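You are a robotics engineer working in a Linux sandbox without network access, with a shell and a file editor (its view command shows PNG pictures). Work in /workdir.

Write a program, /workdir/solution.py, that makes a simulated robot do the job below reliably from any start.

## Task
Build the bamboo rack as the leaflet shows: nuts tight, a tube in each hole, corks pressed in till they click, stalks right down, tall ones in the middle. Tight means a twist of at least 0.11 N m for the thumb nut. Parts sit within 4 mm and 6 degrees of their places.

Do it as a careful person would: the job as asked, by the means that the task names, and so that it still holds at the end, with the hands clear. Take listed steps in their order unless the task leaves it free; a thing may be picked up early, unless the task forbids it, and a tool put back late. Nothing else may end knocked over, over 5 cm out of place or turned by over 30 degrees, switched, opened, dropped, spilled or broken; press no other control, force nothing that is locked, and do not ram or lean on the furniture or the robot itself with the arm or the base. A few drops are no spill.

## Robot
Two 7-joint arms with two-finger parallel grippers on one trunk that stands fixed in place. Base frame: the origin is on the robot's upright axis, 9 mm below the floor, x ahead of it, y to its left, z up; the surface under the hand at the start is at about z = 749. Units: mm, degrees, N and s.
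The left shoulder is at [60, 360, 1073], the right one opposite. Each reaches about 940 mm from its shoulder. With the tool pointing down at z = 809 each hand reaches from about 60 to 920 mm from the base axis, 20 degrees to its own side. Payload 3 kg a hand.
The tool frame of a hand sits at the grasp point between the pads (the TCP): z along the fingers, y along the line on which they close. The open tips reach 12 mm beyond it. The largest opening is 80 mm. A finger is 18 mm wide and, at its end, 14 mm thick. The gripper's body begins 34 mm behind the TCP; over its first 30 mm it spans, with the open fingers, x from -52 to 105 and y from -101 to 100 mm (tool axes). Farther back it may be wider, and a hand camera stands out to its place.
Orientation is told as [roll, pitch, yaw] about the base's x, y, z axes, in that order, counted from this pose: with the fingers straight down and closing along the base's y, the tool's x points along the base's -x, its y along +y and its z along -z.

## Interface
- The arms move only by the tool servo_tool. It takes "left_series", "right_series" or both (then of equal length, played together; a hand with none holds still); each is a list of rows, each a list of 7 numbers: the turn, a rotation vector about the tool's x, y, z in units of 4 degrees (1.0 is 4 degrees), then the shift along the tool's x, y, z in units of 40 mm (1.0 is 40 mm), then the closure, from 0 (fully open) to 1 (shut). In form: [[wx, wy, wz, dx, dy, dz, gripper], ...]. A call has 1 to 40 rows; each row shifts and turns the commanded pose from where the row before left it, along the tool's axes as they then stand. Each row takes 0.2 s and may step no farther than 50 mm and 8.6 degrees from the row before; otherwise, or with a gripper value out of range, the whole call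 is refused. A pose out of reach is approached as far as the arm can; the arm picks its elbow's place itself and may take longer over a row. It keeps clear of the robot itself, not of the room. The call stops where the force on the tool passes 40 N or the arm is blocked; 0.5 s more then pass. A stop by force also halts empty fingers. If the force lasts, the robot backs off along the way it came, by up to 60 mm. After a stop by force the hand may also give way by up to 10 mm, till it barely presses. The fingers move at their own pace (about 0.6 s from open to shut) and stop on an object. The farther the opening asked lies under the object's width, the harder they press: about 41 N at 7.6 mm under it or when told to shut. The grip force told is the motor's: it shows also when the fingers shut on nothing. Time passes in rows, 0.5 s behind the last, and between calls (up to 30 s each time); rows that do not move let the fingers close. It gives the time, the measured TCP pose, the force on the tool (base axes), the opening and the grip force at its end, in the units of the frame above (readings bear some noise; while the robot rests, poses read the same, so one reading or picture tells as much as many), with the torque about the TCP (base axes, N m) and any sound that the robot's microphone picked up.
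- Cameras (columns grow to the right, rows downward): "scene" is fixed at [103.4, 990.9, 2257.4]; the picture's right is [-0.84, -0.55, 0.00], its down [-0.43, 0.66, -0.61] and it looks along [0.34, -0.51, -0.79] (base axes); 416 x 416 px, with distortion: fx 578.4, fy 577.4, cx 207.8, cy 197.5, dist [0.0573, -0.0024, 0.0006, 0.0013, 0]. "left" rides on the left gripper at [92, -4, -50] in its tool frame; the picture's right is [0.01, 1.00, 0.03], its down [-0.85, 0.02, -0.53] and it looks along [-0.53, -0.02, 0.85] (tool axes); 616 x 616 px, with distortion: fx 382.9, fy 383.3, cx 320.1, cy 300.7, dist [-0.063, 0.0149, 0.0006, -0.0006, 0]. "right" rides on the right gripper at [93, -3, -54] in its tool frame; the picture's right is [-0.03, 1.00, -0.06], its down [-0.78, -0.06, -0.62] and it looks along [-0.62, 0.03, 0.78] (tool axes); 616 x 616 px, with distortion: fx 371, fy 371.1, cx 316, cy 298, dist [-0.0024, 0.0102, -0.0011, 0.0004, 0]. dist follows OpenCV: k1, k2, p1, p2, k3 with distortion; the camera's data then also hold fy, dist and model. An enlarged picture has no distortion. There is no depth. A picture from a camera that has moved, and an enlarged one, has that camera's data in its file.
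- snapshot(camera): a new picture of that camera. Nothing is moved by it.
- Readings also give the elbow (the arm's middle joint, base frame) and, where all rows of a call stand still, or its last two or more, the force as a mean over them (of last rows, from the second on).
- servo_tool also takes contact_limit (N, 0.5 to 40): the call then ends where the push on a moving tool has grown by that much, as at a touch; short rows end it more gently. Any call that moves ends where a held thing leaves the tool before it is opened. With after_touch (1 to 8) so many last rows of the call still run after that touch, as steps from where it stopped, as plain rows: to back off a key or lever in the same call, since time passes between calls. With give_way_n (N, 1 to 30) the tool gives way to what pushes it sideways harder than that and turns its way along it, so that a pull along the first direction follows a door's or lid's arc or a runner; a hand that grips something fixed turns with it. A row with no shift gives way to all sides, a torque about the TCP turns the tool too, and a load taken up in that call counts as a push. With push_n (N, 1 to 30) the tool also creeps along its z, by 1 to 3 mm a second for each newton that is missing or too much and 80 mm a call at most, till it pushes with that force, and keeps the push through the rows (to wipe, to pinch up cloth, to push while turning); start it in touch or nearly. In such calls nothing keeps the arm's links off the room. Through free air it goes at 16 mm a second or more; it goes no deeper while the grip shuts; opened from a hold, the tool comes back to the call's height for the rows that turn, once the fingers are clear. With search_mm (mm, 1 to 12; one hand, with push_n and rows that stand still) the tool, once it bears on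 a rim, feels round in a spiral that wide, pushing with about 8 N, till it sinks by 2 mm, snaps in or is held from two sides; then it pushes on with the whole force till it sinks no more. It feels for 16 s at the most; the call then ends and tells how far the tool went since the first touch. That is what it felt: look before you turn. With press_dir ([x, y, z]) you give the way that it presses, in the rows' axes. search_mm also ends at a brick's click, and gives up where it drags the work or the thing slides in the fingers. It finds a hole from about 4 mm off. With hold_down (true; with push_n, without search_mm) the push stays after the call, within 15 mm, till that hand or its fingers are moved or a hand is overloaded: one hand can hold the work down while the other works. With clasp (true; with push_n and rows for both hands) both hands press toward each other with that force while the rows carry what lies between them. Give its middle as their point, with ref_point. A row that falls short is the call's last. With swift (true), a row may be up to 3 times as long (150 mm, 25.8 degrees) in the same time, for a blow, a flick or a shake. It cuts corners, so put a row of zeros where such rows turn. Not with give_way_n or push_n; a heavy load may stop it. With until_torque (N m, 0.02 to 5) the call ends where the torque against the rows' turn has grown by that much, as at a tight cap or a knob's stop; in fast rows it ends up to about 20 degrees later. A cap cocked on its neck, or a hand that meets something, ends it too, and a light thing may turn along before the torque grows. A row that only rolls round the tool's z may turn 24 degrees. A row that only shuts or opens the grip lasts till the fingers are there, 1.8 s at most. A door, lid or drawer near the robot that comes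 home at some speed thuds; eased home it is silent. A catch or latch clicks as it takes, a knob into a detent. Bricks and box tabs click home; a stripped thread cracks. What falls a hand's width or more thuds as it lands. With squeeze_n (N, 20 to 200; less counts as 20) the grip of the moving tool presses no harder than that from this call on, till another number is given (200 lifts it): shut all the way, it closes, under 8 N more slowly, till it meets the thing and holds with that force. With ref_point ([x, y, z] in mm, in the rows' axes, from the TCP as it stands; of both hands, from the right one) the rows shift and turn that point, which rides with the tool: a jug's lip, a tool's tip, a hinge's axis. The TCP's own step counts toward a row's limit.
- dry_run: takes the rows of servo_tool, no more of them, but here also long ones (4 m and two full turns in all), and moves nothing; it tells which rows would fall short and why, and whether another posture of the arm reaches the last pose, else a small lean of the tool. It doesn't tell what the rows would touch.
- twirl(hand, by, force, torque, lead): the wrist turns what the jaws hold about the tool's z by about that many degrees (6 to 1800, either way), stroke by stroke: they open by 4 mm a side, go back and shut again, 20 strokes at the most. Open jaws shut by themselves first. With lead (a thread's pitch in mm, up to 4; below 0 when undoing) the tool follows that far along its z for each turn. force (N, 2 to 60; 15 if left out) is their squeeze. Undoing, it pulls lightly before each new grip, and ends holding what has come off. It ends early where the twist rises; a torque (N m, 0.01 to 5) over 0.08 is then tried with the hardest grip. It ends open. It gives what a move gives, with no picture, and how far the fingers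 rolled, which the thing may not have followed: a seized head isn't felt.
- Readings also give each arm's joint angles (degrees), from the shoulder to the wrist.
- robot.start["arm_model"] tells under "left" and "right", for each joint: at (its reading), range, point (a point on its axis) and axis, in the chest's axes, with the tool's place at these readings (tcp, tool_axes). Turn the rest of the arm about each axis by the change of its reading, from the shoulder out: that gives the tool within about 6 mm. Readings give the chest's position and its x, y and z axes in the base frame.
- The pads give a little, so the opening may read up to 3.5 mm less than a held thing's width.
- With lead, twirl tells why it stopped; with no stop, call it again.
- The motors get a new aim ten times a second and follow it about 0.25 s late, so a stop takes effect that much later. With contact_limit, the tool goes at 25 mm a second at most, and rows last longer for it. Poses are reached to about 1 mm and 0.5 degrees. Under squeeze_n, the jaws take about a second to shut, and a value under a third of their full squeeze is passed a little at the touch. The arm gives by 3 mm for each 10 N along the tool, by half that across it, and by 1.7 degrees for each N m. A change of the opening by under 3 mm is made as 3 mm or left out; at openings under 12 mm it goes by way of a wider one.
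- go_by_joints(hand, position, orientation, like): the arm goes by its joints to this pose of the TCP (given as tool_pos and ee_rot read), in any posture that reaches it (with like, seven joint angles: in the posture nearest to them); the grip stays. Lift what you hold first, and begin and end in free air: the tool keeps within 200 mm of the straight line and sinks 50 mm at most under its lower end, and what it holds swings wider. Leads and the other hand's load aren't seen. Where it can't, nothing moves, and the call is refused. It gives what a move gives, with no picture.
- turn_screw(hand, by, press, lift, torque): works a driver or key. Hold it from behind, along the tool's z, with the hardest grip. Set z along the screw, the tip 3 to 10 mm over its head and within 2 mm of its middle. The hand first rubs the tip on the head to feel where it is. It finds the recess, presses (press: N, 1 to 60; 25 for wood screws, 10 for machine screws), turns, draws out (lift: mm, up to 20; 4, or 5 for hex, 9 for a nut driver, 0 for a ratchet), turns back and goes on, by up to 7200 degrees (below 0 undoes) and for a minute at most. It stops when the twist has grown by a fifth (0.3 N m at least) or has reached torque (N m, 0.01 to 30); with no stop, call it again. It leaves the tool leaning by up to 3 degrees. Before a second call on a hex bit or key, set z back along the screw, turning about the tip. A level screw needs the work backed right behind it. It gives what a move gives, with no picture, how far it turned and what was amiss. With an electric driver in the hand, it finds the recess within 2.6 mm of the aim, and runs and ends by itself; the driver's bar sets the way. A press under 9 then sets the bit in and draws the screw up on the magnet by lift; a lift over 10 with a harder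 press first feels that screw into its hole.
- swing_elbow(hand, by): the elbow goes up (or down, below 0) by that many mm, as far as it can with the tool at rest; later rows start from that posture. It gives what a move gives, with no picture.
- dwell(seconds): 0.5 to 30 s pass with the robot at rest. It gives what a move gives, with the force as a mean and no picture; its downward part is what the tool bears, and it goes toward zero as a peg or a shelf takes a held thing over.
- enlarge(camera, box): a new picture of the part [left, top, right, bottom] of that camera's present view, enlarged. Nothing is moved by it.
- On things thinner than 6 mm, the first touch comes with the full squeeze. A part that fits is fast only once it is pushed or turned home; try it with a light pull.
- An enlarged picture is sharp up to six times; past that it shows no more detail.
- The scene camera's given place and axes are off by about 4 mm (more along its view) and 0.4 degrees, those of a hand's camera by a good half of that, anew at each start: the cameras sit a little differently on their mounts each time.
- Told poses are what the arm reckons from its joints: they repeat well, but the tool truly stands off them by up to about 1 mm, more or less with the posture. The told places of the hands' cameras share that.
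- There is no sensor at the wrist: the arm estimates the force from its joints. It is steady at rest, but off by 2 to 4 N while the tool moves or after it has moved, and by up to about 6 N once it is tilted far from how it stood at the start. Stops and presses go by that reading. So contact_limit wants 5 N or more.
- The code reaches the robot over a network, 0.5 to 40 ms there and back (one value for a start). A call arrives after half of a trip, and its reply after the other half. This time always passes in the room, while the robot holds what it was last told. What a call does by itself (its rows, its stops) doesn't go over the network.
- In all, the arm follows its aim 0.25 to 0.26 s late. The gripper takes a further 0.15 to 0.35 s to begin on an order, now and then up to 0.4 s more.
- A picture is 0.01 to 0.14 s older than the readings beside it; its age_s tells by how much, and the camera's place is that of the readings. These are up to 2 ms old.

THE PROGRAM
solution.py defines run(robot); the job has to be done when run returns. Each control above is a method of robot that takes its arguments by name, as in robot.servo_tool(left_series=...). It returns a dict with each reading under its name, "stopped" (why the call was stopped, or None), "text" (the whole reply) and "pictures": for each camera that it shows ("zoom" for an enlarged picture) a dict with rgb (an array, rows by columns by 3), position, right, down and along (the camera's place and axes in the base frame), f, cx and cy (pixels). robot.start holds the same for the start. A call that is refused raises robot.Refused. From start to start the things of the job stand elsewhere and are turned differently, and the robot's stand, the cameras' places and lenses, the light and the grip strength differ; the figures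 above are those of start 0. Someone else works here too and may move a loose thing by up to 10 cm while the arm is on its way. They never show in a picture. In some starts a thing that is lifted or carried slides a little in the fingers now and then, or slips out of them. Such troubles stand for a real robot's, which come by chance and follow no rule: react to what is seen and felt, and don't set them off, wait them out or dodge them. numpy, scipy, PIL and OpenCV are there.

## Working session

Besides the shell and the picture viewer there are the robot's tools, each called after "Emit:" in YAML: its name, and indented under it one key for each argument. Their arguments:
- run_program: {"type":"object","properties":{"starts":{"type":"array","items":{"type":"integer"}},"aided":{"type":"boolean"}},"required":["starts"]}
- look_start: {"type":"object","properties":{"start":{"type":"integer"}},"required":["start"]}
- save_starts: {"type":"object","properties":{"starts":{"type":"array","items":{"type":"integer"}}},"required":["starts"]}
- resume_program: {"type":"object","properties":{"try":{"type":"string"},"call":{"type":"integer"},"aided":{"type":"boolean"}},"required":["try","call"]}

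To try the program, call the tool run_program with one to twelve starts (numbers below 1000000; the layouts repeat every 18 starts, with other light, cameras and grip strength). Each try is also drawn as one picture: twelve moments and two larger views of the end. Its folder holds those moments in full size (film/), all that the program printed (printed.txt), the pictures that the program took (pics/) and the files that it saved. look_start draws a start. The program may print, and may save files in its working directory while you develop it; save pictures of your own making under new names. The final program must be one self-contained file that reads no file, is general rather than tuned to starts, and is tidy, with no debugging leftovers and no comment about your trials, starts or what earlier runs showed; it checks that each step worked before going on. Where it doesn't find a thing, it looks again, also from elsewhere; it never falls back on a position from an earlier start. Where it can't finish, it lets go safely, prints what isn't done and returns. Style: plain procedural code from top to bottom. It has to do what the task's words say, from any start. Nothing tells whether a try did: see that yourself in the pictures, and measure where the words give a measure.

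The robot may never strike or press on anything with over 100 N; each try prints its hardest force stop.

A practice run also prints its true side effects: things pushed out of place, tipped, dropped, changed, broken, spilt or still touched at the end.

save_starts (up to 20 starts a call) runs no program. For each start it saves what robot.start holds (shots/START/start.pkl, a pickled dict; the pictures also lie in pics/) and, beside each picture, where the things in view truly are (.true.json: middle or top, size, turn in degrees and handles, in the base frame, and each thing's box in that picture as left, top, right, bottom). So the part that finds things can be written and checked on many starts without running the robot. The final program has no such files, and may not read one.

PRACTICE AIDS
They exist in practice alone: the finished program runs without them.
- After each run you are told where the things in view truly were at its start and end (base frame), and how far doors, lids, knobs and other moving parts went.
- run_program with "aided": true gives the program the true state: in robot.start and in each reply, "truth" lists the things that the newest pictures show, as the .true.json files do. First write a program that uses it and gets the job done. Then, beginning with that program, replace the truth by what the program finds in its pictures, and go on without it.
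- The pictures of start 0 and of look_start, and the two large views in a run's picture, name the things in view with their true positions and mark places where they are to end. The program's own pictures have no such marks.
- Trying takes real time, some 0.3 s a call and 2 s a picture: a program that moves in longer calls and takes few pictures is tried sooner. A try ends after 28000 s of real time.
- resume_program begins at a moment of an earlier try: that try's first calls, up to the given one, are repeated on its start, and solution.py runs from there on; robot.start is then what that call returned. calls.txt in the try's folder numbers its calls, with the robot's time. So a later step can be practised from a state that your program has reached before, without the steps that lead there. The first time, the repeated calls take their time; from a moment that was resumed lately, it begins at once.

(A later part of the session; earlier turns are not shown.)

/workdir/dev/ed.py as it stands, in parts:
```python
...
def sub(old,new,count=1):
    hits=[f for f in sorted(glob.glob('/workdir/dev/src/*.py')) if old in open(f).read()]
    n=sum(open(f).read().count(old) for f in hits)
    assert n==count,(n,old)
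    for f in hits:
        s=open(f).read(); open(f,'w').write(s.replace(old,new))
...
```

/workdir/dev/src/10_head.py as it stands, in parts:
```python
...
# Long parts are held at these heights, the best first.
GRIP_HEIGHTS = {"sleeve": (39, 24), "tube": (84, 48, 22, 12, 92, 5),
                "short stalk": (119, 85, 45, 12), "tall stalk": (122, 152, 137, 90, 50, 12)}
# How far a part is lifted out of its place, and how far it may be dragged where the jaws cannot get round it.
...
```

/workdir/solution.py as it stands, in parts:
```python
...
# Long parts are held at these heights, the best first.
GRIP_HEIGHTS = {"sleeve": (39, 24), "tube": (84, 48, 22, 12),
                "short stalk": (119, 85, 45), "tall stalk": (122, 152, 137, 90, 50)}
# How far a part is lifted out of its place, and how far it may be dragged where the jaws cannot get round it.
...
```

```bash
cd /workdir/dev; cat > _e.py <<'EOF'
from ed import *
sub('''GRIP_HEIGHTS = {"sleeve": (39, 24), "tube": (84, 48, 22, 12, 92, 5),
                "short stalk": (119, 85, 45, 12), "tall stalk": (122, 152, 137, 90, 50, 12)}''','''GRIP_HEIGHTS = {"sleeve": (39, 24), "tube": (84, 48, 22, 12),
                "short stalk": (119, 85, 45), "tall stalk": (122, 152, 137, 90, 50)}''')
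EOF
python3 _e.py; python3 build.py final; python3 lint.py; cp -r src ../src_054; cp ../solution.py ../final_054.py; wc ../solution.py; grep -n "note(\|show(\|checkpoint(\|open(\|pickle" ../solution.py; cat src/70_moves.py
```

```text
2258 lines
unused ['run'] dups []
build unused set() undefined {'setback'}
blank runs [] def spacing [] long 0
  2258  15337 116546 ../solution.py
# ---------------------------------------------------------------- moving and looking

def rest_pose(hand):
    """Where a hand waits: aside, or over its half of the table if it holds something."""
    if load_of(hand):
        return drawn_in(hand, pose_of([680, now.base.pose[1, 3] + 340 * SIDE[hand], now.table + 370], tool_axes()))
    return pose_of([380, SIDE[hand] * 520, 1150], tool_axes())


def passes(hand, way):
    """Whether a way keeps clear of the other arm."""
    other = OTHER[hand]
    bodies = arm_bodies(other, tool(other), joints(other)) + ([with_leaves(held_part())] if load_of(other) else [])
    margin = clearance(*arm_skin(hand, tool(hand), joints(hand), 80, load_of(hand)), bodies, 45) - 8
    return all(clearance(*arm_skin(hand, pose, angles, 80, load_of(hand)), bodies, margin) >= margin
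               for pose, angles in way)


def retire(hand):
    if miss(hand, rest_pose(hand)) > 20:
        travel(hand, rest_pose(hand))


def straighten(hand, pose, posture):
    """Puts an arm that has drifted out of its posture back into it, high over a pose."""
    height = np.array([now.table + 380])
    follow(hand, [ladder(hand, tool(hand), joints(hand), height)[0][0]])
    high, posture = ladder(hand, pose, posture, height)[0]
    with suppress(now.robot.Refused):
        call("go_by_joints", hand=hand, position=high[:3, 3].tolist(), orientation=orientation_of(high),
             like=posture.tolist())


def travel(hand, goal, width=None, make_room=True):
    """Takes a hand through free air to a pose; the other arm makes room first."""
    over, down = route(hand, goal, max(opening(hand), width or 0))
    if make_room and not passes(hand, over + down):
        travel(OTHER[hand], rest_pose(OTHER[hand]), make_room=False)
    follow(hand, [pose for pose, _ in over], pace=20 if load_of(hand) else 44, rest=0)
    check_hold(hand)
    if miss(hand, over[-1][0]) > 15 or abs(joints(hand) - over[-1][1]).max() > 45:
        note("drifted", miss(hand, over[-1][0]), joints(hand), over[-1][1])
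        straighten(hand, *over[-1])
        down = sum(route(hand, goal, max(opening(hand), width or 0)), [])
    follow(hand, [pose for pose, _ in down], width, rest=max(1, 4 - len(down)))
    check_hold(hand)
    if miss(hand, goal) > 5:
        raise Setback("the arm fell short")


def lost(hand):
    """Whether what the hand held has left it."""
    return load_of(hand) and opening(hand) < now.held.width - 5


def check_hold(hand):
    if lost(hand):
        kind, now.held, now.unsure = now.held.kind, None, True
        raise Setback(f"the {kind} slipped out")


def look(hand, point=None, radius=0):
    """A view from a hand's camera; with a radius, enlarged to that many mm around the point."""
    hands = [gripper(tool(h), opening(h)) for h in HANDS]
    if not radius:
        return make_view(now.robot.snapshot(camera=hand)["pictures"][hand], hand, hands)
    lens = camera_at(hand, tool(hand))
    half = np.clip(radius / pixel_size(lens, point), lens.size / 12, lens.size / 2 - 1)
    middle = np.clip(project(lens, point), half, lens.size - half)
    box = np.r_[middle - half, middle + half].astype(int).tolist()
    return make_view(now.robot.enlarge(camera=hand, box=box)["pictures"]["zoom"], hand, hands)


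def camera_at(hand, pose):
    return placed(now.lens[hand], pose @ now.camera[hand] @ now.camera_error[hand])


def look_from(hand, point, azimuth, elevation, distance, radius=0):
    pose = drawn_in(hand, view_pose(hand, point, azimuth, elevation, distance))
    travel(hand, shifted(pose, UP * max(0, now.table + 290 - pose[2, 3])), 80)
    return look(hand, point, radius)


def find_base():
    """Looks over the table until the base shows; gives its rough place and the views taken."""
    views = []
    for aside, hand in product((0, 250, -250), HANDS):
        aim = np.array([710, 80 + aside + 60 * SIDE[hand], now.table])
        views.append(look_from(hand, aim, -35 * SIDE[hand], 55, 520))
        found = [board for view in views[-2:]
                 for board in find_boards("base", [view], aim, (250, 400), [now.table], resize=True)]
        if hand == HANDS[-1] and found and best_of(found)[0].score > 0.6:
            return best_of(found)[0], views
    raise Setback("the base is nowhere to be seen")


def mat_middle(hand):
    return np.array([740, now.middle + 290 * SIDE[hand], now.table])


def overview():
    """Views of the table from many sides, taken by the free hands."""
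    views = []
    for hand in HANDS[::-1]:
        if not load_of(hand):
            retire(OTHER[hand])
            for aside, azimuth, elevation, distance in SURVEY:
                aim = mat_middle(hand) + SIDE[hand] * aside * Y_AXIS
                views.append(look_from(hand, aim, SIDE[hand] * azimuth, elevation, distance))
    return views


def survey():
    """Looks at the whole table, calibrates the cameras on it and finds everything."""
    now.base, views = find_base()
    now.middle = now.base.pose[1, 3]
    views += overview()
    points = calibrate(views)
    now.scale = now.base.scale
    base, shifts = thing("base", now.base.pose), grid(span(24, 2), span(24, 2), span(30, 2))
    base = placed(base, shifted(base.pose, shifts[scores([base], views, shifts, spacing=8.0).argmax()]))
    now.base = refined(base, views, 4, (0, 0, 3), spacing=4.0, resize=True)
    if now.base.score < 0.5:
        raise Setback("the base is not where it seemed to be")
    now.table = now.base.pose[2, 3]
    centre, reach = np.array([780, now.base.pose[1, 3], now.table]), (300, 640)
    rails = find_boards("rail", views, centre, reach, [now.table + 17.5], resize=True)
    now.parts = [rail for rail in rails[:1] if rail.score > 0.6]
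    now.scale = now.parts[0].scale if now.parts else now.scale
    now.base = refined(thing("base", now.base.pose), views, 1, (0, 0, 1), spacing=4.0)
    now.table_edge = find_table_edge(views, now.base.pose[:3, 3])
    now.scenery = find_leaflet(points, views)
    for holder, hand in (("tube holder", "left"), ("stalk holder", "right")):
        mat = find_mat(holder, views, mat_middle(hand))
        now.scenery += mat
        if mat and holder == "tube holder":
            now.rests = [thing(kind, mat[0].pose) for kind in ("blocks", "pegs")]
    for kind in ("short stalk", "tube", "cork", "sleeve", "nut"):
        find_missing(kind, views, centre, reach)
    note("survey", now.scale, now.table, [(body.kind, body.pose, body.score) for body in all_but()])
    show("survey", views[3:7:3] + views[9:13:3], all_but())


def missing(kind):
    """How many parts of a kind are unaccounted for; both kinds of stalk count together."""
    kinds = STEM if kind in STEM else (kind,)
    known = [part.kind for part in now.parts] + [name for name, _, _ in now.mounted]
    return sum(step[0] in kinds for step in STEPS) - sum(name in kinds for name in known)


def look_closer(part):
    """A small part as enlarged views from several sides show it, in a list that is empty if it is not there."""
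    point, views = middle_of(part), []
    hand = min(HANDS, key=lambda hand: np.linalg.norm(point - shoulder(hand)))
    retire(OTHER[hand])
    for azimuth, elevation in ((-65, 55), (0, 48), (0, 85), (65, 55)):
        with suppress(Setback):
            views.append(look_from(hand, point, heading(point - shoulder(hand)) + azimuth, elevation, 400, 120))
    vain, now.vain = now.vain, [place for place in now.vain if np.linalg.norm(place - point) > 30]
    found = seen_closely(part, views)
    note("closer", part.kind, part.pose, part.score, [(seen.pose, seen.score) for seen in found])
    show("closer", views, found)
    now.vain = now.vain if found else [*vain, point]
    return found


def find_missing(kind, views, centre, reach):
    """Adds the parts of a kind that are unaccounted for to the loose parts, as far as they can be found."""
    if missing(kind) > 0 and kind == "rail":
        heights = now.table + np.arange(0, ROD_TOP, 5)
        now.parts += [rail for rail in find_boards(kind, views, centre, reach, heights)[:1] if rail.score > 0.55]
    elif missing(kind) > 0 and kind in HOLDER:
        now.parts += find_long(kind, views, centre, reach, all_but(), missing(kind))
    elif missing(kind) > 0:
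        for part in find_small(kind, views, centre, reach, all_but(), missing(kind)):
            if missing(kind) > 0 and plausible(part, views, all_but()):
                now.parts += [part] if credit(part) > 0.65 and tilt(part.pose) < 1 else look_closer(part)
    sort_stalks(views)


def sighted(body, views, others=None, reach=8.0):
    """A resting body, found again near where it was."""
    others, middle = others or all_but(body), pose_of(middle_of(body))
    shifts = grid(span(reach, 0.7), span(reach, 0.7), [0])
    yaws = span(4, 1.0) if body.kind in ("base", "rail", "mat") or tilt(body.pose) > 20 else [0]
    turned = [placed(body, middle @ pose_of(0, turn(UP, yaw)) @ inverse(middle) @ body.pose) for yaw in yaws]
    match = np.array([scores([one], views, shifts, others, 3.0) for one in turned])
    match = match - 0.002 * np.linalg.norm(shifts, axis=1)
    yaw, shift = np.unravel_index(match.argmax(), match.shape)
    body = placed(body, shifted(turned[yaw].pose, shifts[shift]))
    body = fit([[body]], [(middle, (2, 2, 0.3), (0, 0, 2))], views, (1.5, 0.8, 0.5, 0.3), others)[0][0]
    body.score = scores([body], views, others=others)[0]
    return body


def true_up(view, others, sideways):
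    """Turns a view a little so that it shows the rack at the right height, and with sideways at the right place."""
    shifts = grid(span(5, 0.5), span(7, 0.5), [0])
    for _ in range(2):
        points = shown_edges(view, rack(), 2.5, others)[0]
        match = scores(rack(), [view], shifts @ view.pose[:3, :3].T, others, 2.5)
        match = match - 0.025 * np.linalg.norm(shifts, axis=1)
        if len(points) > 20:
            right, down, _ = shifts[match.argmax()] / to_local(view.pose, points)[:, 2].mean()
            view.pose = view.pose @ advanced(np.eye(4), np.array([0, 0, 0, down, -right * sideways, 0]))
            note("trued", shifts[match.argmax()][:2], float(match.max())) if abs(shifts[match.argmax()]).max() > 1 else None


def register(views, others=()):
    """Finds the rack roughly in the working hand's view and the watching hand's, whose aim may be a little off."""
    shifts, start = grid(span(6, 0.5), span(6, 0.5), [0]), now.base
    match = scores(rack(), views[:1], shifts, others)
    plain = match.max() > 0.55 and len(shown_edges(views[0], rack(), 2.0, others)[0]) > 200
    if plain:
        now.base = placed(start, shifted(start.pose, shifts[match.argmax()]))
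    for view in views[1:]:
        true_up(view, others, plain)
    if not plain:
        now.base = placed(start, shifted(start.pose, shifts[scores(rack(), views, shifts, others).argmax()]))
    note("registered", plain, float(match.max()), difference(start.pose, now.base.pose)[:2])
    return views


def find_rack(views):
    """Finds the rack again, also if it has been moved."""
    start, found = now.base, [sighted(now.base, views)]
    if found[0].score < 0.7:
        kind, height = ("rail", RAIL_FOOT) if ("rail", 0, RAIL_FOOT) in now.mounted else ("base", 0)
        for board in find_boards(kind, views, start.pose[:3, 3], (250, 250), [now.table + height * now.scale])[:3]:
            yaw = heading(board.pose[:3, 0] * np.sign(board.pose[:3, 0] @ start.pose[:3, 0]))
            now.base = thing("base", pose_of([*board.pose[:2, 3], now.table], turn(UP, yaw)))
            found.append(sighted(now.base, views))
    note("rack", best_of(found)[0].score, best_of(found)[0].pose, [base.score for base in found])
    now.base = next((base for base in best_of(found) if base.score > 0.45), start)
    if now.base is start:
        raise Setback("the rack is nowhere to be seen")


def seen_at(step, views):
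    """The part of a step as the views show it in its place or above that, with how far it rises above it."""
    others = [now.base] + [body for other, body in zip(now.mounted, rack()[1:]) if other != step]
    depth = ENTRY[step[0]] - step[2]
    part = thing(step[0], entry_of(step) @ on_base(0, -depth))
    shifts = grid(span(3, 0.75), span(3, 0.75), np.r_[np.arange(-2, 9, 0.5), np.arange(9, depth + 2)])
    match = scores([part], views, shifts, others) - np.minimum(0.003 * np.linalg.norm(shifts, axis=1), 0.05)
    seen = placed(part, shifted(part.pose, shifts[match.argmax()]))
    seen = refined(seen, views, 1, 1, others, reaches=(1.2, 0.8, 0.5, 0.3))
    plain = seen.score > (0.56 if step[0] in ("sleeve", "rail", "cork") else 0.35)
    seen.rise = seen.pose[2, 3] - part.pose[2, 3] if plain else np.inf
    note("in place", step, seen.score, difference(part.pose, seen.pose) * [1, 1, 1, 57, 57, 57])
    show("check", views[:3], [seen] + others)
    return seen


def judge(step, views):
    """Counts the part of a step as mounted, or as loose if it is stuck above its place; tells whether it shows."""
    seen = seen_at(step, views)
    if seen.rise < 3 + PROUD.get(step[0], 0) and tilt(seen.pose) < (1 if step[0] == "rail" else 5):
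        now.mounted[step] = inverse(now.base.pose) @ entry_of(step) @ on_base(0, step[2] - ENTRY[step[0]])
        fast = step[0] not in PROUD or (step[0] == "cork" and now.clicked)
        now.unfastened = None if fast else step
    elif seen.rise < np.inf:
        now.parts.append(seen)
    return seen.rise < np.inf


def take_stock():
    """Looks at the table anew and brings what is known of the rack and the loose parts up to date."""
    views = overview()
    find_rack(views)
    if not now.held:
        now.parts = [seen for seen in [sighted(part, views, reach=3.0) for part in now.parts] if seen.score > 0.42]
        for seat in open_seats():
            if missing(seat.kind) > 0:
                judge(seat.step, views)
        for kind in ("rail", "short stalk", "tube", "cork", "sleeve", "nut"):
            find_missing(kind, views, np.array([740, now.middle, now.table]), (340, 640))
    note("stock", [(body.kind, body.pose, body.score) for body in now.parts])
    show("stock", views[1::3], all_but())
    now.unsure = False


def watch(hand, spots, work, eye):
    """Puts a hand where its camera sees some spots from another side than an eye does.

    The other hand is to work there in the given poses. After setbacks, other viewpoints get a chance.
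    """
    other, point = OTHER[hand], spots.mean(0)
    worker = [body for pose, angles in zip(work, solve(other, np.array(work), joints(other))[0])
              for body in arm_bodies(other, pose, angles)]
    rises = (-10, 8, 30, 50) if now.held and now.held.kind in STEM else (-10, 8)
    marks = np.vstack([spots + rise * UP for rise in rises])
    opaque = [body for body in obstacles() if body.kind in (*STEM, "cork") and distance_to(body, spots).min() > 5]
    places = product(range(0, 360, 15), (20, 32), (340, 420, 520))
    poses = [tool(hand)] + [view_pose(hand, point, *place) for place in places]
    angles, costs = postures(hand, poses)
    costs += now.chance.random(len(costs)) * min(2 * now.setbacks, 6)
    for k in np.flatnonzero(np.isfinite(costs)):
        lens = camera_at(hand, poses[k])
        toward = point - lens.pose[:3, 3]
        unseen = abs(project(lens, marks) / lens.size - 0.5).max(1) > 0.42
        unseen |= hidden(marks, lens.pose[:3, 3], opaque + [worker[0], gripper(poses[k], 80)])
        costs[k] += (24 * unseen.mean() + 10 * (unit(toward * [1, 1, 0]) @ unit(point - eye)) ** 2
                     + np.linalg.norm(toward) / 150 + (k > 0) * (1.5 + abs(angles[k] - joints(hand)).max() / 100))
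    for k in np.argsort(costs)[:np.isfinite(costs).sum()]:
        skin = arm_skin(hand, poses[k], angles[k], 80)
        if clearance(*skin, obstacles(), 30) >= 30 and clearance(*skin, worker, 55) >= 55:
            if k == 0 or passes(hand, sum(route(hand, poses[k], 80), [])):
                note("watch", hand, k, costs[k], poses[k])
                return travel(hand, poses[k], 80) if k else None
    retire(hand)
```

Emit:
run_program:
  starts: [142,143,144,145,146,147,148,149,150,151]

```text
start 142: the program ran to its end; ended at 1633 s after 702 calls; force stops 0; side effects: none; picture: runs/054_start142/film.png
truly, at the start (base frame, mm): rack base middle [684.0, 112.0, 787.0], turned 27.0 degrees; brass sleeve middle [784.0, 271.0, 766.0], turned -80.0 degrees; brass sleeve middle [718.0, 560.0, 773.0], turned 54.0 degrees; tube rail middle [683.0, 436.0, 763.0], turned -79.0 degrees; glass tube middle [811.0, 522.0, 798.0], turned -90.0 degrees; glass tube middle [884.0, 388.0, 776.0], turned 130.0 degrees; glass tube middle [775.0, 424.0, 798.0], turned 24.0 degrees; glass tube middle [853.0, 302.0, 790.0], turned 122.0 degrees; short bamboo stalk middle [766.0, -66.0, 756.0], turned 165.0 degrees; tall bamboo stalk middle [786.0, -164.0, 854.0], turned -63.0 degrees; tall bamboo stalk middle [797.0, -328.0, 754.0], turned 114.0 degrees; short bamboo stalk middle [782.0, -246.0, 838.0], turned 113.0 degrees; thumb nut middle [604.0, -128.0, 755.0], turned 37.0 degrees; thumb nut middle [568.0, -208.0, 748.0], turned -86.0 degrees; cork middle [641.0, -82.0, 759.0], turned -111.0 degrees; cork middle [742.0, -225.0, 759.0], turned 36.0 degrees
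truly, at the end (base frame, mm): rack base middle [623.0, 91.0, 787.0], turned 116.0 degrees; brass sleeve middle [673.0, -12.0, 787.0], turned -98.0 degrees; tube rail middle [623.0, 90.0, 816.0], turned -64.0 degrees; glass tube middle [612.0, 114.0, 802.0], turned -121.0 degrees; glass tube middle [656.0, 22.0, 802.0], turned -79.0 degrees; glass tube middle [589.0, 159.0, 802.0], turned -11.0 degrees; glass tube middle [633.0, 66.0, 802.0], turned 101.0 degrees; short bamboo stalk middle [656.0, 22.0, 846.0], turned -164.0 degrees; tall bamboo stalk middle [612.0, 113.0, 863.0], turned -23.0 degrees; tall bamboo stalk middle [634.0, 67.0, 863.0], turned 145.0 degrees; short bamboo stalk middle [589.0, 159.0, 847.0], turned 15.0 degrees; thumb nut middle [572.0, 193.0, 826.0], turned 11.0 degrees; thumb nut middle [673.0, -12.0, 826.0], turned -153.0 degrees; cork middle [589.0, 159.0, 852.0], turned -176.0 degrees; cork middle [656.0, 22.0, 852.0], turned 92.0 degrees; cork middle [612.0, 114.0, 852.0], turned -85.0 degrees
Trying again: the nut slipped out
Trying again: the tube slipped out
Trying again: the arm fell short
The rack is built.

start 143: the program ran to its end; ended at 1514 s after 649 calls; force stops 0; side effects: none; picture: runs/054_start143/film.png
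truly, at the start (base frame, mm): rack base middle [759.0, 17.0, 790.0], turned 16.0 degrees; brass sleeve middle [795.0, 460.0, 777.0], turned -60.0 degrees; brass sleeve middle [769.0, 202.0, 769.0], turned -158.0 degrees; tube rail middle [662.0, 331.0, 766.0], turned -107.0 degrees; glass tube middle [726.0, 463.0, 801.0], turned -30.0 degrees; glass tube middle [840.0, 346.0, 793.0], turned 36.0 degrees; glass tube middle [726.0, 268.0, 801.0], turned -172.0 degrees; glass tube middle [820.0, 203.0, 793.0], turned 2.0 degrees; short bamboo stalk middle [798.0, -136.0, 759.0], turned -167.0 degrees; tall bamboo stalk middle [833.0, -217.0, 858.0], turned 35.0 degrees; tall bamboo stalk middle [885.0, -366.0, 761.0], turned -96.0 degrees; short bamboo stalk middle [863.0, -308.0, 842.0], turned -23.0 degrees; thumb nut middle [635.0, -174.0, 758.0], turned 78.0 degrees; thumb nut middle [715.0, -281.0, 758.0], turned 33.0 degrees; cork middle [743.0, -177.0, 762.0], turned 81.0 degrees; cork middle [771.0, -236.0, 762.0], turned -174.0 degrees
truly, at the end (base frame, mm): rack base middle [651.0, 16.0, 790.0], turned 105.0 degrees; brass sleeve middle [680.0, -96.0, 790.0], turned 36.0 degrees; tube rail middle [652.0, 15.0, 819.0], turned 104.0 degrees; glass tube middle [646.0, 40.0, 805.0], turned -69.0 degrees; glass tube middle [657.0, -10.0, 805.0], turned 12.0 degrees; glass tube middle [632.0, 89.0, 805.0], turned 167.0 degrees; glass tube middle [671.0, -60.0, 805.0], turned -19.0 degrees; short bamboo stalk middle [671.0, -60.0, 850.0], turned -161.0 degrees; tall bamboo stalk middle [647.0, 41.0, 867.0], turned 74.0 degrees; tall bamboo stalk middle [657.0, -10.0, 867.0], turned -158.0 degrees; short bamboo stalk middle [632.0, 90.0, 850.0], turned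 -103.0 degrees; thumb nut middle [623.0, 127.0, 830.0], turned 89.0 degrees; thumb nut middle [680.0, -96.0, 830.0], turned 2.0 degrees; cork middle [646.0, 40.0, 856.0], turned 118.0 degrees; cork middle [657.0, -10.0, 856.0], turned -125.0 degrees; cork middle [632.0, 89.0, 856.0], turned -62.0 degrees
Trying again: the arm fell short
Trying again: the arm fell short
Trying again: the tube slipped out
Trying again: the arm fell short
Trying again: the arm fell short
Trying again: the arm fell short
Trying again: the arm fell short
The rack is built.

start 144: the program ran to its end; ended at 1599 s after 680 calls; force stops 0; side effects: none; picture: runs/054_start144/film.png
truly, at the start (base frame, mm): rack base middle [686.0, 72.0, 795.0], turned -23.0 degrees; brass sleeve middle [567.0, 345.0, 774.0], turned 100.0 degrees; brass sleeve middle [654.0, 415.0, 782.0], turned 37.0 degrees; tube rail middle [719.0, 314.0, 771.0], turned 80.0 degrees; glass tube middle [783.0, 453.0, 806.0], turned 14.0 degrees; glass tube middle [862.0, 408.0, 806.0], turned -32.0 degrees; glass tube middle [846.0, 302.0, 806.0], turned 81.0 degrees; glass tube middle [759.0, 270.0, 806.0], turned 90.0 degrees; short bamboo stalk middle [793.0, -134.0, 764.0], turned -43.0 degrees; tall bamboo stalk middle [653.0, -131.0, 764.0], turned 40.0 degrees; tall bamboo stalk middle [792.0, -384.0, 764.0], turned 69.0 degrees; short bamboo stalk middle [796.0, -276.0, 847.0], turned 99.0 degrees; thumb nut middle [618.0, -114.0, 756.0], turned -15.0 degrees; thumb nut middle [645.0, -285.0, 763.0], turned -169.0 degrees; cork middle [698.0, -149.0, 767.0], turned -20.0 degrees; cork middle [669.0, -249.0, 767.0], turned 90.0 degrees
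truly, at the end (base frame, mm): rack base middle [656.0, 38.0, 795.0], turned -64.0 degrees; brass sleeve middle [605.0, 142.0, 795.0], turned 83.0 degrees; brass sleeve middle [708.0, -66.0, 795.0], turned -9.0 degrees; tube rail middle [656.0, 38.0, 825.0], turned -64.0 degrees; glass tube middle [644.0, 60.0, 810.0], turned -24.0 degrees; glass tube middle [691.0, -31.0, 810.0], turned -63.0 degrees; glass tube middle [668.0, 14.0, 810.0], turned 51.0 degrees; glass tube middle [622.0, 107.0, 810.0], turned 77.0 degrees; short bamboo stalk middle [690.0, -31.0, 856.0], turned -68.0 degrees; tall bamboo stalk middle [668.0, 14.0, 873.0], turned -70.0 degrees; tall bamboo stalk middle [645.0, 60.0, 873.0], turned 168.0 degrees; short bamboo stalk middle [622.0, 107.0, 856.0], turned 19.0 degrees; thumb nut middle [708.0, -65.0, 835.0], turned -129.0 degrees; thumb nut middle [605.0, 142.0, 835.0], turned 23.0 degrees; cork middle [668.0, 14.0, 861.0], turned 1.0 degrees; cork middle [644.0, 60.0, 861.0], turned 140.0 degrees
Trying again: the sleeve slipped out
Trying again: the short stalk slipped out
The rack is built.

start 145: the program ran to its end; ended at 1566 s after 675 calls; force stops 0; side effects: none; picture: runs/054_start145/film.png
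truly, at the start (base frame, mm): rack base middle [726.0, 21.0, 794.0], turned -18.0 degrees; brass sleeve middle [731.0, 336.0, 781.0], turned -82.0 degrees; brass sleeve middle [606.0, 292.0, 781.0], turned -79.0 degrees; tube rail middle [687.0, 350.0, 770.0], turned -96.0 degrees; glass tube middle [761.0, 460.0, 805.0], turned 20.0 degrees; glass tube middle [754.0, 410.0, 805.0], turned 3.0 degrees; glass tube middle [852.0, 337.0, 797.0], turned -73.0 degrees; glass tube middle [741.0, 298.0, 805.0], turned 40.0 degrees; short bamboo stalk middle [801.0, -131.0, 760.0], turned 81.0 degrees; tall bamboo stalk middle [781.0, -248.0, 862.0], turned 90.0 degrees; tall bamboo stalk middle [832.0, -377.0, 763.0], turned -41.0 degrees; short bamboo stalk middle [792.0, -325.0, 846.0], turned 165.0 degrees; thumb nut middle [616.0, -136.0, 762.0], turned 158.0 degrees; thumb nut middle [609.0, -279.0, 762.0], turned -38.0 degrees; cork middle [683.0, -140.0, 766.0], turned 47.0 degrees; cork middle [695.0, -235.0, 766.0], turned 130.0 degrees
truly, at the end (base frame, mm): rack base middle [667.0, 43.0, 794.0], turned -57.0 degrees; brass sleeve middle [729.0, -54.0, 794.0], turned 179.0 degrees; brass sleeve middle [605.0, 140.0, 794.0], turned -88.0 degrees; tube rail middle [667.0, 42.0, 823.0], turned -58.0 degrees; glass tube middle [680.0, 21.0, 809.0], turned -13.0 degrees; glass tube middle [653.0, 64.0, 809.0], turned -61.0 degrees; glass tube middle [708.0, -22.0, 809.0], turned -102.0 degrees; glass tube middle [626.0, 107.0, 809.0], turned 25.0 degrees; short bamboo stalk middle [708.0, -22.0, 855.0], turned -98.0 degrees; tall bamboo stalk middle [653.0, 64.0, 871.0], turned 120.0 degrees; tall bamboo stalk middle [680.0, 21.0, 871.0], turned 157.0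 degrees; short bamboo stalk middle [627.0, 107.0, 855.0], turned 75.0 degrees; thumb nut middle [729.0, -54.0, 834.0], turned -19.0 degrees; thumb nut middle [605.0, 141.0, 834.0], turned 173.0 degrees; cork middle [680.0, 21.0, 860.0], turned 93.0 degrees; cork middle [653.0, 64.0, 860.0], turned -178.0 degrees
Trying again: the cork would not go in
Trying again: the short stalk slipped out
Trying again: the short stalk slipped out
The rack is built.

start 146: the program ran to its end; ended at 1535 s after 645 calls; force stops 0; side effects: none; picture: runs/054_start146/film.png
truly, at the start (base frame, mm): rack base middle [732.0, -4.0, 789.0], turned -134.0 degrees; brass sleeve middle [694.0, 196.0, 775.0], turned 107.0 degrees; brass sleeve middle [786.0, 385.0, 775.0], turned -28.0 degrees; tube rail middle [812.0, 273.0, 765.0], turned -105.0 degrees; glass tube middle [931.0, 437.0, 756.0], turned 166.0 degrees; glass tube middle [961.0, 319.0, 800.0], turned 46.0 degrees; glass tube middle [890.0, 221.0, 800.0], turned -30.0 degrees; glass tube middle [837.0, 159.0, 800.0], turned 106.0 degrees; short bamboo stalk middle [768.0, -240.0, 841.0], turned -109.0 degrees; tall bamboo stalk middle [672.0, -221.0, 757.0], turned 39.0 degrees; tall bamboo stalk middle [711.0, -463.0, 758.0], turned -161.0 degrees; short bamboo stalk middle [744.0, -408.0, 841.0], turned -13.0 degrees; thumb nut middle [594.0, -285.0, 757.0], turned 38.0 degrees; thumb nut middle [534.0, -331.0, 749.0], turned -17.0 degrees; cork middle [727.0, -257.0, 761.0], turned 168.0 degrees; cork middle [661.0, -274.0, 761.0], turned 68.0 degrees
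truly, at the end (base frame, mm): rack base middle [659.0, 10.0, 789.0], turned -74.0 degrees; brass sleeve middle [628.0, 121.0, 789.0], turned 93.0 degrees; brass sleeve middle [690.0, -102.0, 789.0], turned -63.0 degrees; tube rail middle [659.0, 9.0, 818.0], turned 106.0 degrees; glass tube middle [680.0, -65.0, 804.0], turned 105.0 degrees; glass tube middle [666.0, -15.0, 804.0], turned 109.0 degrees; glass tube middle [652.0, 34.0, 804.0], turned -56.0 degrees; glass tube middle [638.0, 83.0, 804.0], turned 90.0 degrees; short bamboo stalk middle [680.0, -65.0, 849.0], turned 52.0 degrees; tall bamboo stalk middle [652.0, 34.0, 866.0], turned -58.0 degrees; tall bamboo stalk middle [667.0, -15.0, 866.0], turned -151.0 degrees; short bamboo stalk middle [638.0, 84.0, 849.0], turned -113.0 degrees; thumb nut middle [690.0, -102.0, 829.0], turned 143.0 degrees; thumb nut middle [628.0, 121.0, 829.0], turned 140.0 degrees; cork middle [680.0, -65.0, 855.0], turned -173.0 degrees; cork middle [666.0, -15.0, 855.0], turned 127.0 degrees
The rack is built.

start 147: the program ran to its end; ended at 1879 s after 857 calls; force stops 0; side effects: none; picture: runs/054_start147/film.png
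truly, at the start (base frame, mm): rack base middle [650.0, 34.0, 791.0], turned 57.0 degrees; brass sleeve middle [864.0, 224.0, 771.0], turned -62.0 degrees; brass sleeve middle [816.0, 333.0, 779.0], turned -172.0 degrees; tube rail middle [685.0, 382.0, 769.0], turned 91.0 degrees; glass tube middle [754.0, 498.0, 802.0], turned 140.0 degrees; glass tube middle [831.0, 425.0, 795.0], turned 128.0 degrees; glass tube middle [818.0, 370.0, 802.0], turned -151.0 degrees; glass tube middle [779.0, 234.0, 795.0], turned -76.0 degrees; short bamboo stalk middle [783.0, -115.0, 840.0], turned -135.0 degrees; tall bamboo stalk middle [818.0, -241.0, 856.0], turned -165.0 degrees; tall bamboo stalk middle [819.0, -360.0, 763.0], turned -104.0 degrees; short bamboo stalk middle [780.0, -200.0, 840.0], turned -1.0 degrees; thumb nut middle [585.0, -123.0, 754.0], turned -97.0 degrees; thumb nut middle [610.0, -237.0, 762.0], turned 56.0 degrees; cork middle [663.0, -140.0, 765.0], turned 168.0 degrees; cork middle [712.0, -175.0, 765.0], turned -152.0 degrees
truly, at the end (base frame, mm): rack base middle [602.0, 32.0, 791.0], turned 88.0 degrees; brass sleeve middle [606.0, 142.0, 792.0], turned -128.0 degrees; brass sleeve middle [598.0, -77.0, 792.0], turned -76.0 degrees; tube rail middle [601.0, 32.0, 819.0], turned 88.0 degrees; glass tube middle [603.0, 105.0, 806.0], turned 71.0 degrees; glass tube middle [598.0, -42.0, 806.0], turned 103.0 degrees; glass tube middle [601.0, 7.0, 806.0], turned 132.0 degrees; glass tube middle [602.0, 56.0, 806.0], turned -118.0 degrees; short bamboo stalk middle [603.0, 105.0, 849.0], turned 155.0 degrees; tall bamboo stalk middle [602.0, 56.0, 864.0], turned -125.0 degrees; tall bamboo stalk middle [602.0, 7.0, 864.0], turned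 110.0 degrees; short bamboo stalk middle [598.0, -41.0, 849.0], turned 49.0 degrees; thumb nut middle [598.0, -76.0, 829.0], turned 5.0 degrees; thumb nut middle [606.0, 141.0, 829.0], turned 87.0 degrees; cork middle [602.0, 56.0, 854.0], turned -162.0 degrees; cork middle [601.0, 7.0, 854.0], turned -118.0 degrees
Trying again: the tube slipped out
Trying again: the cork slipped out
Trying again: the tall stalk slipped out
Trying again: the tall stalk slipped out
Trying again: the tall stalk slipped out
The rack is built.

start 148: the program ran to its end; ended at 1598 s after 679 calls; force stops 0; side effects: none; picture: runs/054_start148/film.png
truly, at the start (base frame, mm): rack base middle [701.0, 97.0, 776.0], turned 151.0 degrees; brass sleeve middle [570.0, 253.0, 756.0], turned -124.0 degrees; brass sleeve middle [736.0, 347.0, 763.0], turned -30.0 degrees; tube rail middle [701.0, 414.0, 753.0], turned 84.0 degrees; glass tube middle [791.0, 575.0, 745.0], turned 1.0 degrees; glass tube middle [860.0, 429.0, 779.0], turned -23.0 degrees; glass tube middle [783.0, 370.0, 787.0], turned -161.0 degrees; glass tube middle [817.0, 206.0, 745.0], turned 0.0 degrees; short bamboo stalk middle [826.0, -69.0, 746.0], turned 119.0 degrees; tall bamboo stalk middle [786.0, -143.0, 750.0], turned -123.0 degrees; tall bamboo stalk middle [843.0, -298.0, 746.0], turned -30.0 degrees; short bamboo stalk middle [748.0, -186.0, 750.0], turned 65.0 degrees; thumb nut middle [580.0, -77.0, 738.0], turned 169.0 degrees; thumb nut middle [627.0, -209.0, 746.0], turned -129.0 degrees; cork middle [656.0, -72.0, 742.0], turned 12.0 degrees; cork middle [703.0, -184.0, 749.0], turned -92.0 degrees
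truly, at the end (base frame, mm): rack base middle [670.0, 78.0, 776.0], turned 105.0 degrees; brass sleeve middle [642.0, 185.0, 776.0], turned -149.0 degrees; brass sleeve middle [699.0, -28.0, 776.0], turned -83.0 degrees; tube rail middle [670.0, 78.0, 804.0], turned -75.0 degrees; glass tube middle [677.0, 56.0, 790.0], turned 2.0 degrees; glass tube middle [664.0, 101.0, 790.0], turned -61.0 degrees; glass tube middle [651.0, 148.0, 790.0], turned 169.0 degrees; glass tube middle [689.0, 6.0, 790.0], turned 62.0 degrees; short bamboo stalk middle [689.0, 7.0, 834.0], turned 178.0 degrees; tall bamboo stalk middle [677.0, 56.0, 850.0], turned -157.0 degrees; tall bamboo stalk middle [663.0, 101.0, 850.0], turned 119.0 degrees; short bamboo stalk middle [652.0, 148.0, 834.0], turned -20.0 degrees; thumb nut middle [641.0, 185.0, 814.0], turned -34.0 degrees; thumb nut middle [699.0, -28.0, 814.0], turned 18.0 degrees; cork middle [677.0, 56.0, 839.0], turned -144.0 degrees; cork middle [689.0, 6.0, 839.0], turned -97.0 degrees
Trying again: the cork slipped out
The rack is built.

start 149: the program ran to its end; ended at 1687 s after 704 calls; force stops 0; side effects: none; picture: runs/054_start149/film.png
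truly, at the start (base frame, mm): rack base middle [743.0, 208.0, 781.0], turned -62.0 degrees; brass sleeve middle [708.0, 503.0, 768.0], turned 7.0 degrees; brass sleeve middle [540.0, 405.0, 768.0], turned 169.0 degrees; tube rail middle [650.0, 494.0, 759.0], turned -92.0 degrees; glass tube middle [859.0, 593.0, 750.0], turned 87.0 degrees; glass tube middle [735.0, 519.0, 792.0], turned 61.0 degrees; glass tube middle [819.0, 537.0, 784.0], turned 44.0 degrees; glass tube middle [831.0, 475.0, 784.0], turned 1.0 degrees; short bamboo stalk middle [846.0, -54.0, 752.0], turned -151.0 degrees; tall bamboo stalk middle [831.0, -127.0, 846.0], turned 31.0 degrees; tall bamboo stalk middle [828.0, -243.0, 846.0], turned 62.0 degrees; short bamboo stalk middle [811.0, -195.0, 830.0], turned -112.0 degrees; thumb nut middle [685.0, -35.0, 751.0], turned -138.0 degrees; thumb nut middle [675.0, -181.0, 751.0], turned 30.0 degrees; cork middle [775.0, -50.0, 755.0], turned 95.0 degrees; cork middle [772.0, -102.0, 755.0], turned 60.0 degrees
truly, at the end (base frame, mm): rack base middle [763.0, 222.0, 781.0], turned -78.0 degrees; brass sleeve middle [785.0, 116.0, 781.0], turned -148.0 degrees; brass sleeve middle [741.0, 328.0, 781.0], turned 132.0 degrees; tube rail middle [763.0, 222.0, 809.0], turned -78.0 degrees; glass tube middle [778.0, 151.0, 795.0], turned -124.0 degrees; glass tube middle [748.0, 293.0, 795.0], turned 11.0 degrees; glass tube middle [767.0, 199.0, 795.0], turned 9.0 degrees; glass tube middle [757.0, 246.0, 795.0], turned -32.0 degrees; short bamboo stalk middle [778.0, 151.0, 838.0], turned 129.0 degrees; tall bamboo stalk middle [768.0, 199.0, 854.0], turned 51.0 degrees; tall bamboo stalk middle [756.0, 246.0, 854.0], turned 84.0 degrees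; short bamboo stalk middle [747.0, 293.0, 838.0], turned 168.0 degrees; thumb nut middle [741.0, 329.0, 819.0], turned -152.0 degrees; thumb nut middle [785.0, 116.0, 819.0], turned 6.0 degrees; cork middle [748.0, 293.0, 843.0], turned 125.0 degrees; cork middle [757.0, 246.0, 843.0], turned 82.0 degrees
Trying again: the cork slipped out
The rack is built.

start 150: the program ran to its end; ended at 1322 s after 583 calls; force stops 0; side effects: none; picture: runs/054_start150/film.png
truly, at the start (base frame, mm): rack base middle [717.0, -61.0, 778.0], turned 21.0 degrees; brass sleeve middle [600.0, 93.0, 756.0], turned 40.0 degrees; brass sleeve middle [587.0, 225.0, 764.0], turned 32.0 degrees; tube rail middle [701.0, 250.0, 754.0], turned -96.0 degrees; glass tube middle [868.0, 381.0, 781.0], turned -170.0 degrees; glass tube middle [794.0, 271.0, 789.0], turned -88.0 degrees; glass tube middle [833.0, 210.0, 789.0], turned 162.0 degrees; glass tube middle [877.0, 99.0, 781.0], turned -38.0 degrees; short bamboo stalk middle [791.0, -226.0, 746.0], turned 160.0 degrees; tall bamboo stalk middle [772.0, -367.0, 847.0], turned 121.0 degrees; tall bamboo stalk middle [831.0, -502.0, 742.0], turned 94.0 degrees; short bamboo stalk middle [809.0, -313.0, 830.0], turned 71.0 degrees; thumb nut middle [623.0, -278.0, 746.0], turned -119.0 degrees; thumb nut middle [593.0, -348.0, 746.0], turned 128.0 degrees; cork middle [739.0, -227.0, 750.0], turned 42.0 degrees; cork middle [687.0, -312.0, 750.0], turned 155.0 degrees
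truly, at the end (base frame, mm): rack base middle [645.0, -45.0, 778.0], turned 74.0 degrees; brass sleeve middle [614.0, -157.0, 778.0], turned 13.0 degrees; brass sleeve middle [677.0, 67.0, 778.0], turned 3.0 degrees; tube rail middle [645.0, -45.0, 807.0], turned -106.0 degrees; glass tube middle [638.0, -70.0, 793.0], turned 119.0 degrees; glass tube middle [666.0, 30.0, 793.0], turned -145.0 degrees; glass tube middle [652.0, -20.0, 793.0], turned 119.0 degrees; glass tube middle [625.0, -120.0, 793.0], turned -7.0 degrees; short bamboo stalk middle [624.0, -119.0, 839.0], turned -152.0 degrees; tall bamboo stalk middle [653.0, -21.0, 856.0], turned 171.0 degrees; tall bamboo stalk middle [638.0, -70.0, 856.0], turned 92.0 degrees; short bamboo stalk middle [666.0, 30.0, 839.0], turned -109.0 degrees; thumb nut middle [614.0, -157.0, 818.0], turned 1.0 degrees; thumb nut middle [677.0, 67.0, 818.0], turned -77.0 degrees; cork middle [638.0, -70.0, 844.0], turned 54.0 degrees; cork middle [652.0, -20.0, 844.0], turned -173.0 degrees
The rack is built.

start 151: the program ran to its end; ended at 1508 s after 628 calls; force stops 0; side effects: none; picture: runs/054_start151/film.png
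truly, at the start (base frame, mm): rack base middle [630.0, 61.0, 789.0], turned 83.0 degrees; brass sleeve middle [783.0, 240.0, 767.0], turned -77.0 degrees; brass sleeve middle [602.0, 253.0, 775.0], turned 22.0 degrees; tube rail middle [610.0, 360.0, 765.0], turned -70.0 degrees; glass tube middle [750.0, 522.0, 792.0], turned 111.0 degrees; glass tube middle [698.0, 431.0, 800.0], turned -30.0 degrees; glass tube middle [763.0, 398.0, 800.0], turned 48.0 degrees; glass tube middle [776.0, 304.0, 800.0], turned 140.0 degrees; short bamboo stalk middle [803.0, -217.0, 841.0], turned 119.0 degrees; tall bamboo stalk middle [825.0, -164.0, 858.0], turned 38.0 degrees; tall bamboo stalk middle [920.0, -343.0, 754.0], turned 156.0 degrees; short bamboo stalk middle [843.0, -248.0, 841.0], turned 166.0 degrees; thumb nut middle [602.0, -159.0, 752.0], turned -88.0 degrees; thumb nut middle [644.0, -314.0, 757.0], turned -179.0 degrees; cork middle [687.0, -140.0, 761.0], turned -88.0 degrees; cork middle [756.0, -191.0, 761.0], turned -25.0 degrees
truly, at the end (base frame, mm): rack base middle [618.0, 44.0, 789.0], turned 102.0 degrees; brass sleeve middle [642.0, -70.0, 789.0], turned -64.0 degrees; brass sleeve middle [595.0, 159.0, 789.0], turned 29.0 degrees; tube rail middle [618.0, 45.0, 819.0], turned -79.0 degrees; glass tube middle [624.0, 19.0, 804.0], turned 72.0 degrees; glass tube middle [602.0, 120.0, 804.0], turned -85.0 degrees; glass tube middle [612.0, 70.0, 804.0], turned 20.0 degrees; glass tube middle [634.0, -32.0, 804.0], turned 109.0 degrees; short bamboo stalk middle [633.0, -32.0, 850.0], turned 169.0 degrees; tall bamboo stalk middle [611.0, 71.0, 867.0], turned -151.0 degrees; tall bamboo stalk middle [624.0, 18.0, 867.0], turned 122.0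 degrees; short bamboo stalk middle [601.0, 120.0, 850.0], turned 96.0 degrees; thumb nut middle [642.0, -70.0, 830.0], turned 22.0 degrees; thumb nut middle [595.0, 159.0, 830.0], turned -7.0 degrees; cork middle [612.0, 70.0, 856.0], turned -111.0 degrees; cork middle [634.0, -32.0, 856.0], turned 15.0 degrees
Trying again: no tall stalk can be taken
The rack is built.
```

```bash
cd /workdir; ls runs/054_start143 runs/054_start143/film; head -c 1500 runs/054_start143/calls.txt; cat dev/src/30_arm.py
```

```text
runs/054_start143:
calls.txt
film
film.png
pics
printed.txt
solution.py

runs/054_start143/film:
00_0s.png
01_34s.png
02_56s.png
03_132s.png
04_173s.png
05_243s.png
06_305s.png
07_641s.png
08_839s.png
09_1152s.png
10_1350s.png
11_1514s.png
1 1.9 s servo_tool
2 3.2 s servo_tool
3 3.2 s snapshot
4 5.4 s servo_tool
5 6.7 s servo_tool
6 6.7 s snapshot
7 9.6 s servo_tool
8 10.9 s servo_tool
9 12.9 s servo_tool
10 14.2 s servo_tool
11 14.2 s snapshot
12 16.6 s servo_tool
13 18.6 s servo_tool
14 18.6 s snapshot
15 21.9 s servo_tool
16 23.2 s servo_tool
17 23.2 s snapshot
18 25.6 s servo_tool
19 26.9 s servo_tool
20 27.0 s snapshot
21 28.8 s servo_tool
22 30.1 s servo_tool
23 30.1 s snapshot
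24 33.6 s servo_tool
25 34.9 s servo_tool
26 34.9 s snapshot
27 38.2 s servo_tool
28 39.5 s servo_tool
29 43.6 s servo_tool
30 45.0 s servo_tool
31 45.0 s snapshot
32 46.6 s servo_tool
33 47.9 s servo_tool
34 47.9 s snapshot
35 51.1 s servo_tool
36 52.5 s servo_tool
37 52.5 s snapshot
38 55.0 s servo_tool
39 56.3 s servo_tool
40 56.3 s snapshot
41 58.5 s servo_tool
42 59.8 s servo_tool
43 59.8 s snapshot
44 63.1 s servo_tool
45 64.4 s servo_tool
46 64.4 s snapshot
47 97.5 s servo_tool
48 98.8 s servo_tool
49 98.8 s snapshot
50 99.9 s servo_tool
51 102.4 s servo_tool
52 103.9 s servo_tool
53 112.4 s servo_tool
54 113.1 s servo_tool
55 114.4 s servo_tool
56 115.8 s servo_tool
57 115.8 s snapshot
58 124.7 s servo_tool
59 126.0 s servo_tool
60 126.0 s snapshot
61 127.0 s servo_tool
62 129.5 s servo_tool
63 130.8 s servo_tool
64 132.3 s servo_tool
65 138.6 s servo_tool
66 139.9 s servo_tool
67 139.9 s snapshot
68 144.2 s servo_tool
69 145.5 s servo_tool
70 145.5 s enlarge
71 146.7 s servo_tool
72 151.6 s servo_tool
73 152.9 s servo_tool# ---------------------------------------------------------------- arms

def call(control, **arguments):
    reply = getattr(now.robot, control)(**arguments)
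    now.read.update(reply)
    sounds = " ".join(line for line in reply["text"].splitlines() if line.startswith("heard"))
    now.clicked = (now.clicked or "snap" in sounds or "click" in sounds) and "pop" not in sounds
    if "hand" in arguments:
        now.aim[arguments["hand"]] = tool(arguments["hand"])
    return reply


def tool(hand):
    return pose_of(now.read[hand + "_tool_pos"], tool_axes(*now.read[hand + "_ee_rot"]))


def opening(hand):
    return now.read[hand + "_grip_width"]


def joints(hand):
    return np.array(now.read[hand + "_joint angles"], float)


def shoulder(hand):
    return to_world(now.chest, now.arms[hand]["point"][0])


def backed(pose, by):
    return shifted(pose, -by * pose[:3, 2])


def kinematics(hand, angles):
    """For rows of joint angles: the tool's poses, and a point on and the direction of each joint's axis."""
    model = now.arms[hand]
    pose, points, axes = np.tile(now.chest, (len(angles), 1, 1)), [], []
    for point, axis, change in zip(np.array(model["point"]), unit(np.array(model["axis"])), (angles - model["at"]).T):
        points.append(pose[:, :3, :3] @ point + pose[:, :3, 3])
        axes.append(pose[:, :3, :3] @ axis)
        step = np.tile(np.eye(4), (len(angles), 1, 1))
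        step[:, :3, :3] = Rotation.from_rotvec(np.radians(change)[:, None] * axis).as_matrix()
        step[:, :3, 3] = point - step[:, :3, :3] @ point
        pose = pose @ step
    return pose @ pose_of(model["tcp"], np.transpose(model["tool_axes"])), np.stack(points, 1), np.stack(axes, 1)


def solve(hand, goals, guess):
    """Joint angles, elbow up, for tool poses; and how awkward each is, which is infinite where it is out of reach."""
    low, high = np.transpose(now.arms[hand]["range"])
    angles = guess + np.zeros((len(goals), 7))
    for step in range(22):
        poses, points, axes = kinematics(hand, angles)
        twist = Rotation.from_matrix(goals[:, :3, :3] @ poses[:, :3, :3].transpose(0, 2, 1))
        error = np.c_[(goals[:, :3, 3] - poses[:, :3, 3]) / 300, twist.as_rotvec()]
        if step == 0:
            halves = twist.as_quat()
            angles[:, 6] += 2 * np.degrees(np.arctan2((halves[:, :3] * axes[:, 6]).sum(1), halves[:, 3]))
        else:
            slope = np.concatenate([np.cross(axes, poses[:, None, :3, 3] - points) / 300, axes], 2)
            ease = -np.radians(angles) * [0, 0, 0.8, 0, 0.1, 0, 0] * (step < 16)
            wanted = error - np.einsum("nj,nji->ni", ease, slope)
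            damped = slope.transpose(0, 2, 1) @ slope + 0.002 * np.eye(6)
            change = ease + (slope @ np.linalg.solve(damped, wanted[..., None]))[..., 0]
            angles += np.degrees(change) / np.maximum(1, abs(change).max(1, keepdims=True) / 0.5)
        angles[:, 6] = (angles[:, 6] - (low[6] + high[6]) / 2 + 180) % 360 + (low[6] + high[6]) / 2 - 180
        angles[:, :6] = np.clip(angles[:, :6], low[:6] + 6, high[:6] - 6)
        angles[:, 3] = np.maximum(angles[:, 3], 33)
    room = np.minimum(angles - low, high - angles)
    awkward = (4 * (np.maximum(0, 1 - room / [30, 30, 30, 50, 70, 40, 45]) ** 2).sum(1)
               + 3 * np.maximum(0, 1 - angles[:, 3] / 55))
    return angles, np.where((abs(error).max(1) < 0.003) & (room[:, 6] > 15), awkward, np.inf)


def postures(hand, goals):
    """As solve, with the forearm rolled over where that is the only way."""
    goals = np.reshape(goals, (-1, 4, 4))
    angles, awkward = np.zeros((len(goals), 7)), np.full(len(goals), np.inf)
    wrists = goals[:, :3, 3] - 207 * goals[:, :3, 2] - shoulder(hand)
    near = np.linalg.norm(wrists, axis=1) < 800
    swivel = np.outer(heading(wrists.T), np.eye(7)[0]) * now.arms[hand]["axis"][0][2]
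    for forearm_roll, steepest in ((0, -1.1), (110, -0.8), (-110, -0.8)):
        chosen = near & np.isinf(awkward) & (goals[:, 2, 2] > steepest) & (goals[:, 2, 2] < 0.1)
        if chosen.any():
            guess = swivel[chosen] + [0, 25, 0, 90, forearm_roll, 65, 0]
            angles[chosen], awkward[chosen] = solve(hand, goals[chosen], guess)
    return angles, awkward


def follow(hand, poses, width=None, pace=44, rest=1, **options):
    """Moves the tool straight from pose to pose, pace mm a row; tells whether it went all the way.

    Rows count from the pose that the arm aims at. The tool always sticks a little off that,
    so its readings correct the reckoned aim only in part.
    """
    if width is not None:
        now.closure[hand] = float(np.clip(1 - width / 80, 0, 1))
    rows, start, aim = [], tool(hand), now.aim[hand]
    for goal in poses:
        step = difference(aim, goal)
        count = int(max(np.linalg.norm(step[:3]), 300 * np.linalg.norm(step[3:])) / pace) + 1
        for _ in range(count):
            shift, twist = step.reshape(2, 3) @ aim[:3, :3] / count
            rows.append([*np.degrees(twist) / 4, *shift / 40, now.closure[hand]])
            aim = advanced(aim, step / count)
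    rows, now.aim[hand] = np.array(rows + [[0] * 6 + [now.closure[hand]]] * rest).tolist(), aim
    for first in range(0, len(rows), 40):
        reply = call("servo_tool", **{hand + "_series": rows[first:first + 40]}, **options)
        if reply["stopped"] or "out of reach" in reply["text"]:
            now.aim[hand] = tool(hand)
            return False
    if np.linalg.norm(now.read[hand + "_contact_force"]) < 2.5 or miss(hand, start) > 25 and not options:
        trust = min(0.25 + miss(hand, start) / 500, 0.8) if miss(hand, aim) < 3 else 1
        now.aim[hand] = advanced(aim, trust * difference(aim, tool(hand)))
    return True


def miss(hand, goal):
    """How far the tool is from a pose; a degree counts as a millimetre."""
    step = difference(tool(hand), goal)
    return max(np.linalg.norm(step[:3]), np.degrees(np.linalg.norm(step[3:])))


def set_jaws(hand, width, **options):
    follow(hand, [], width, rest=2, **options)
```

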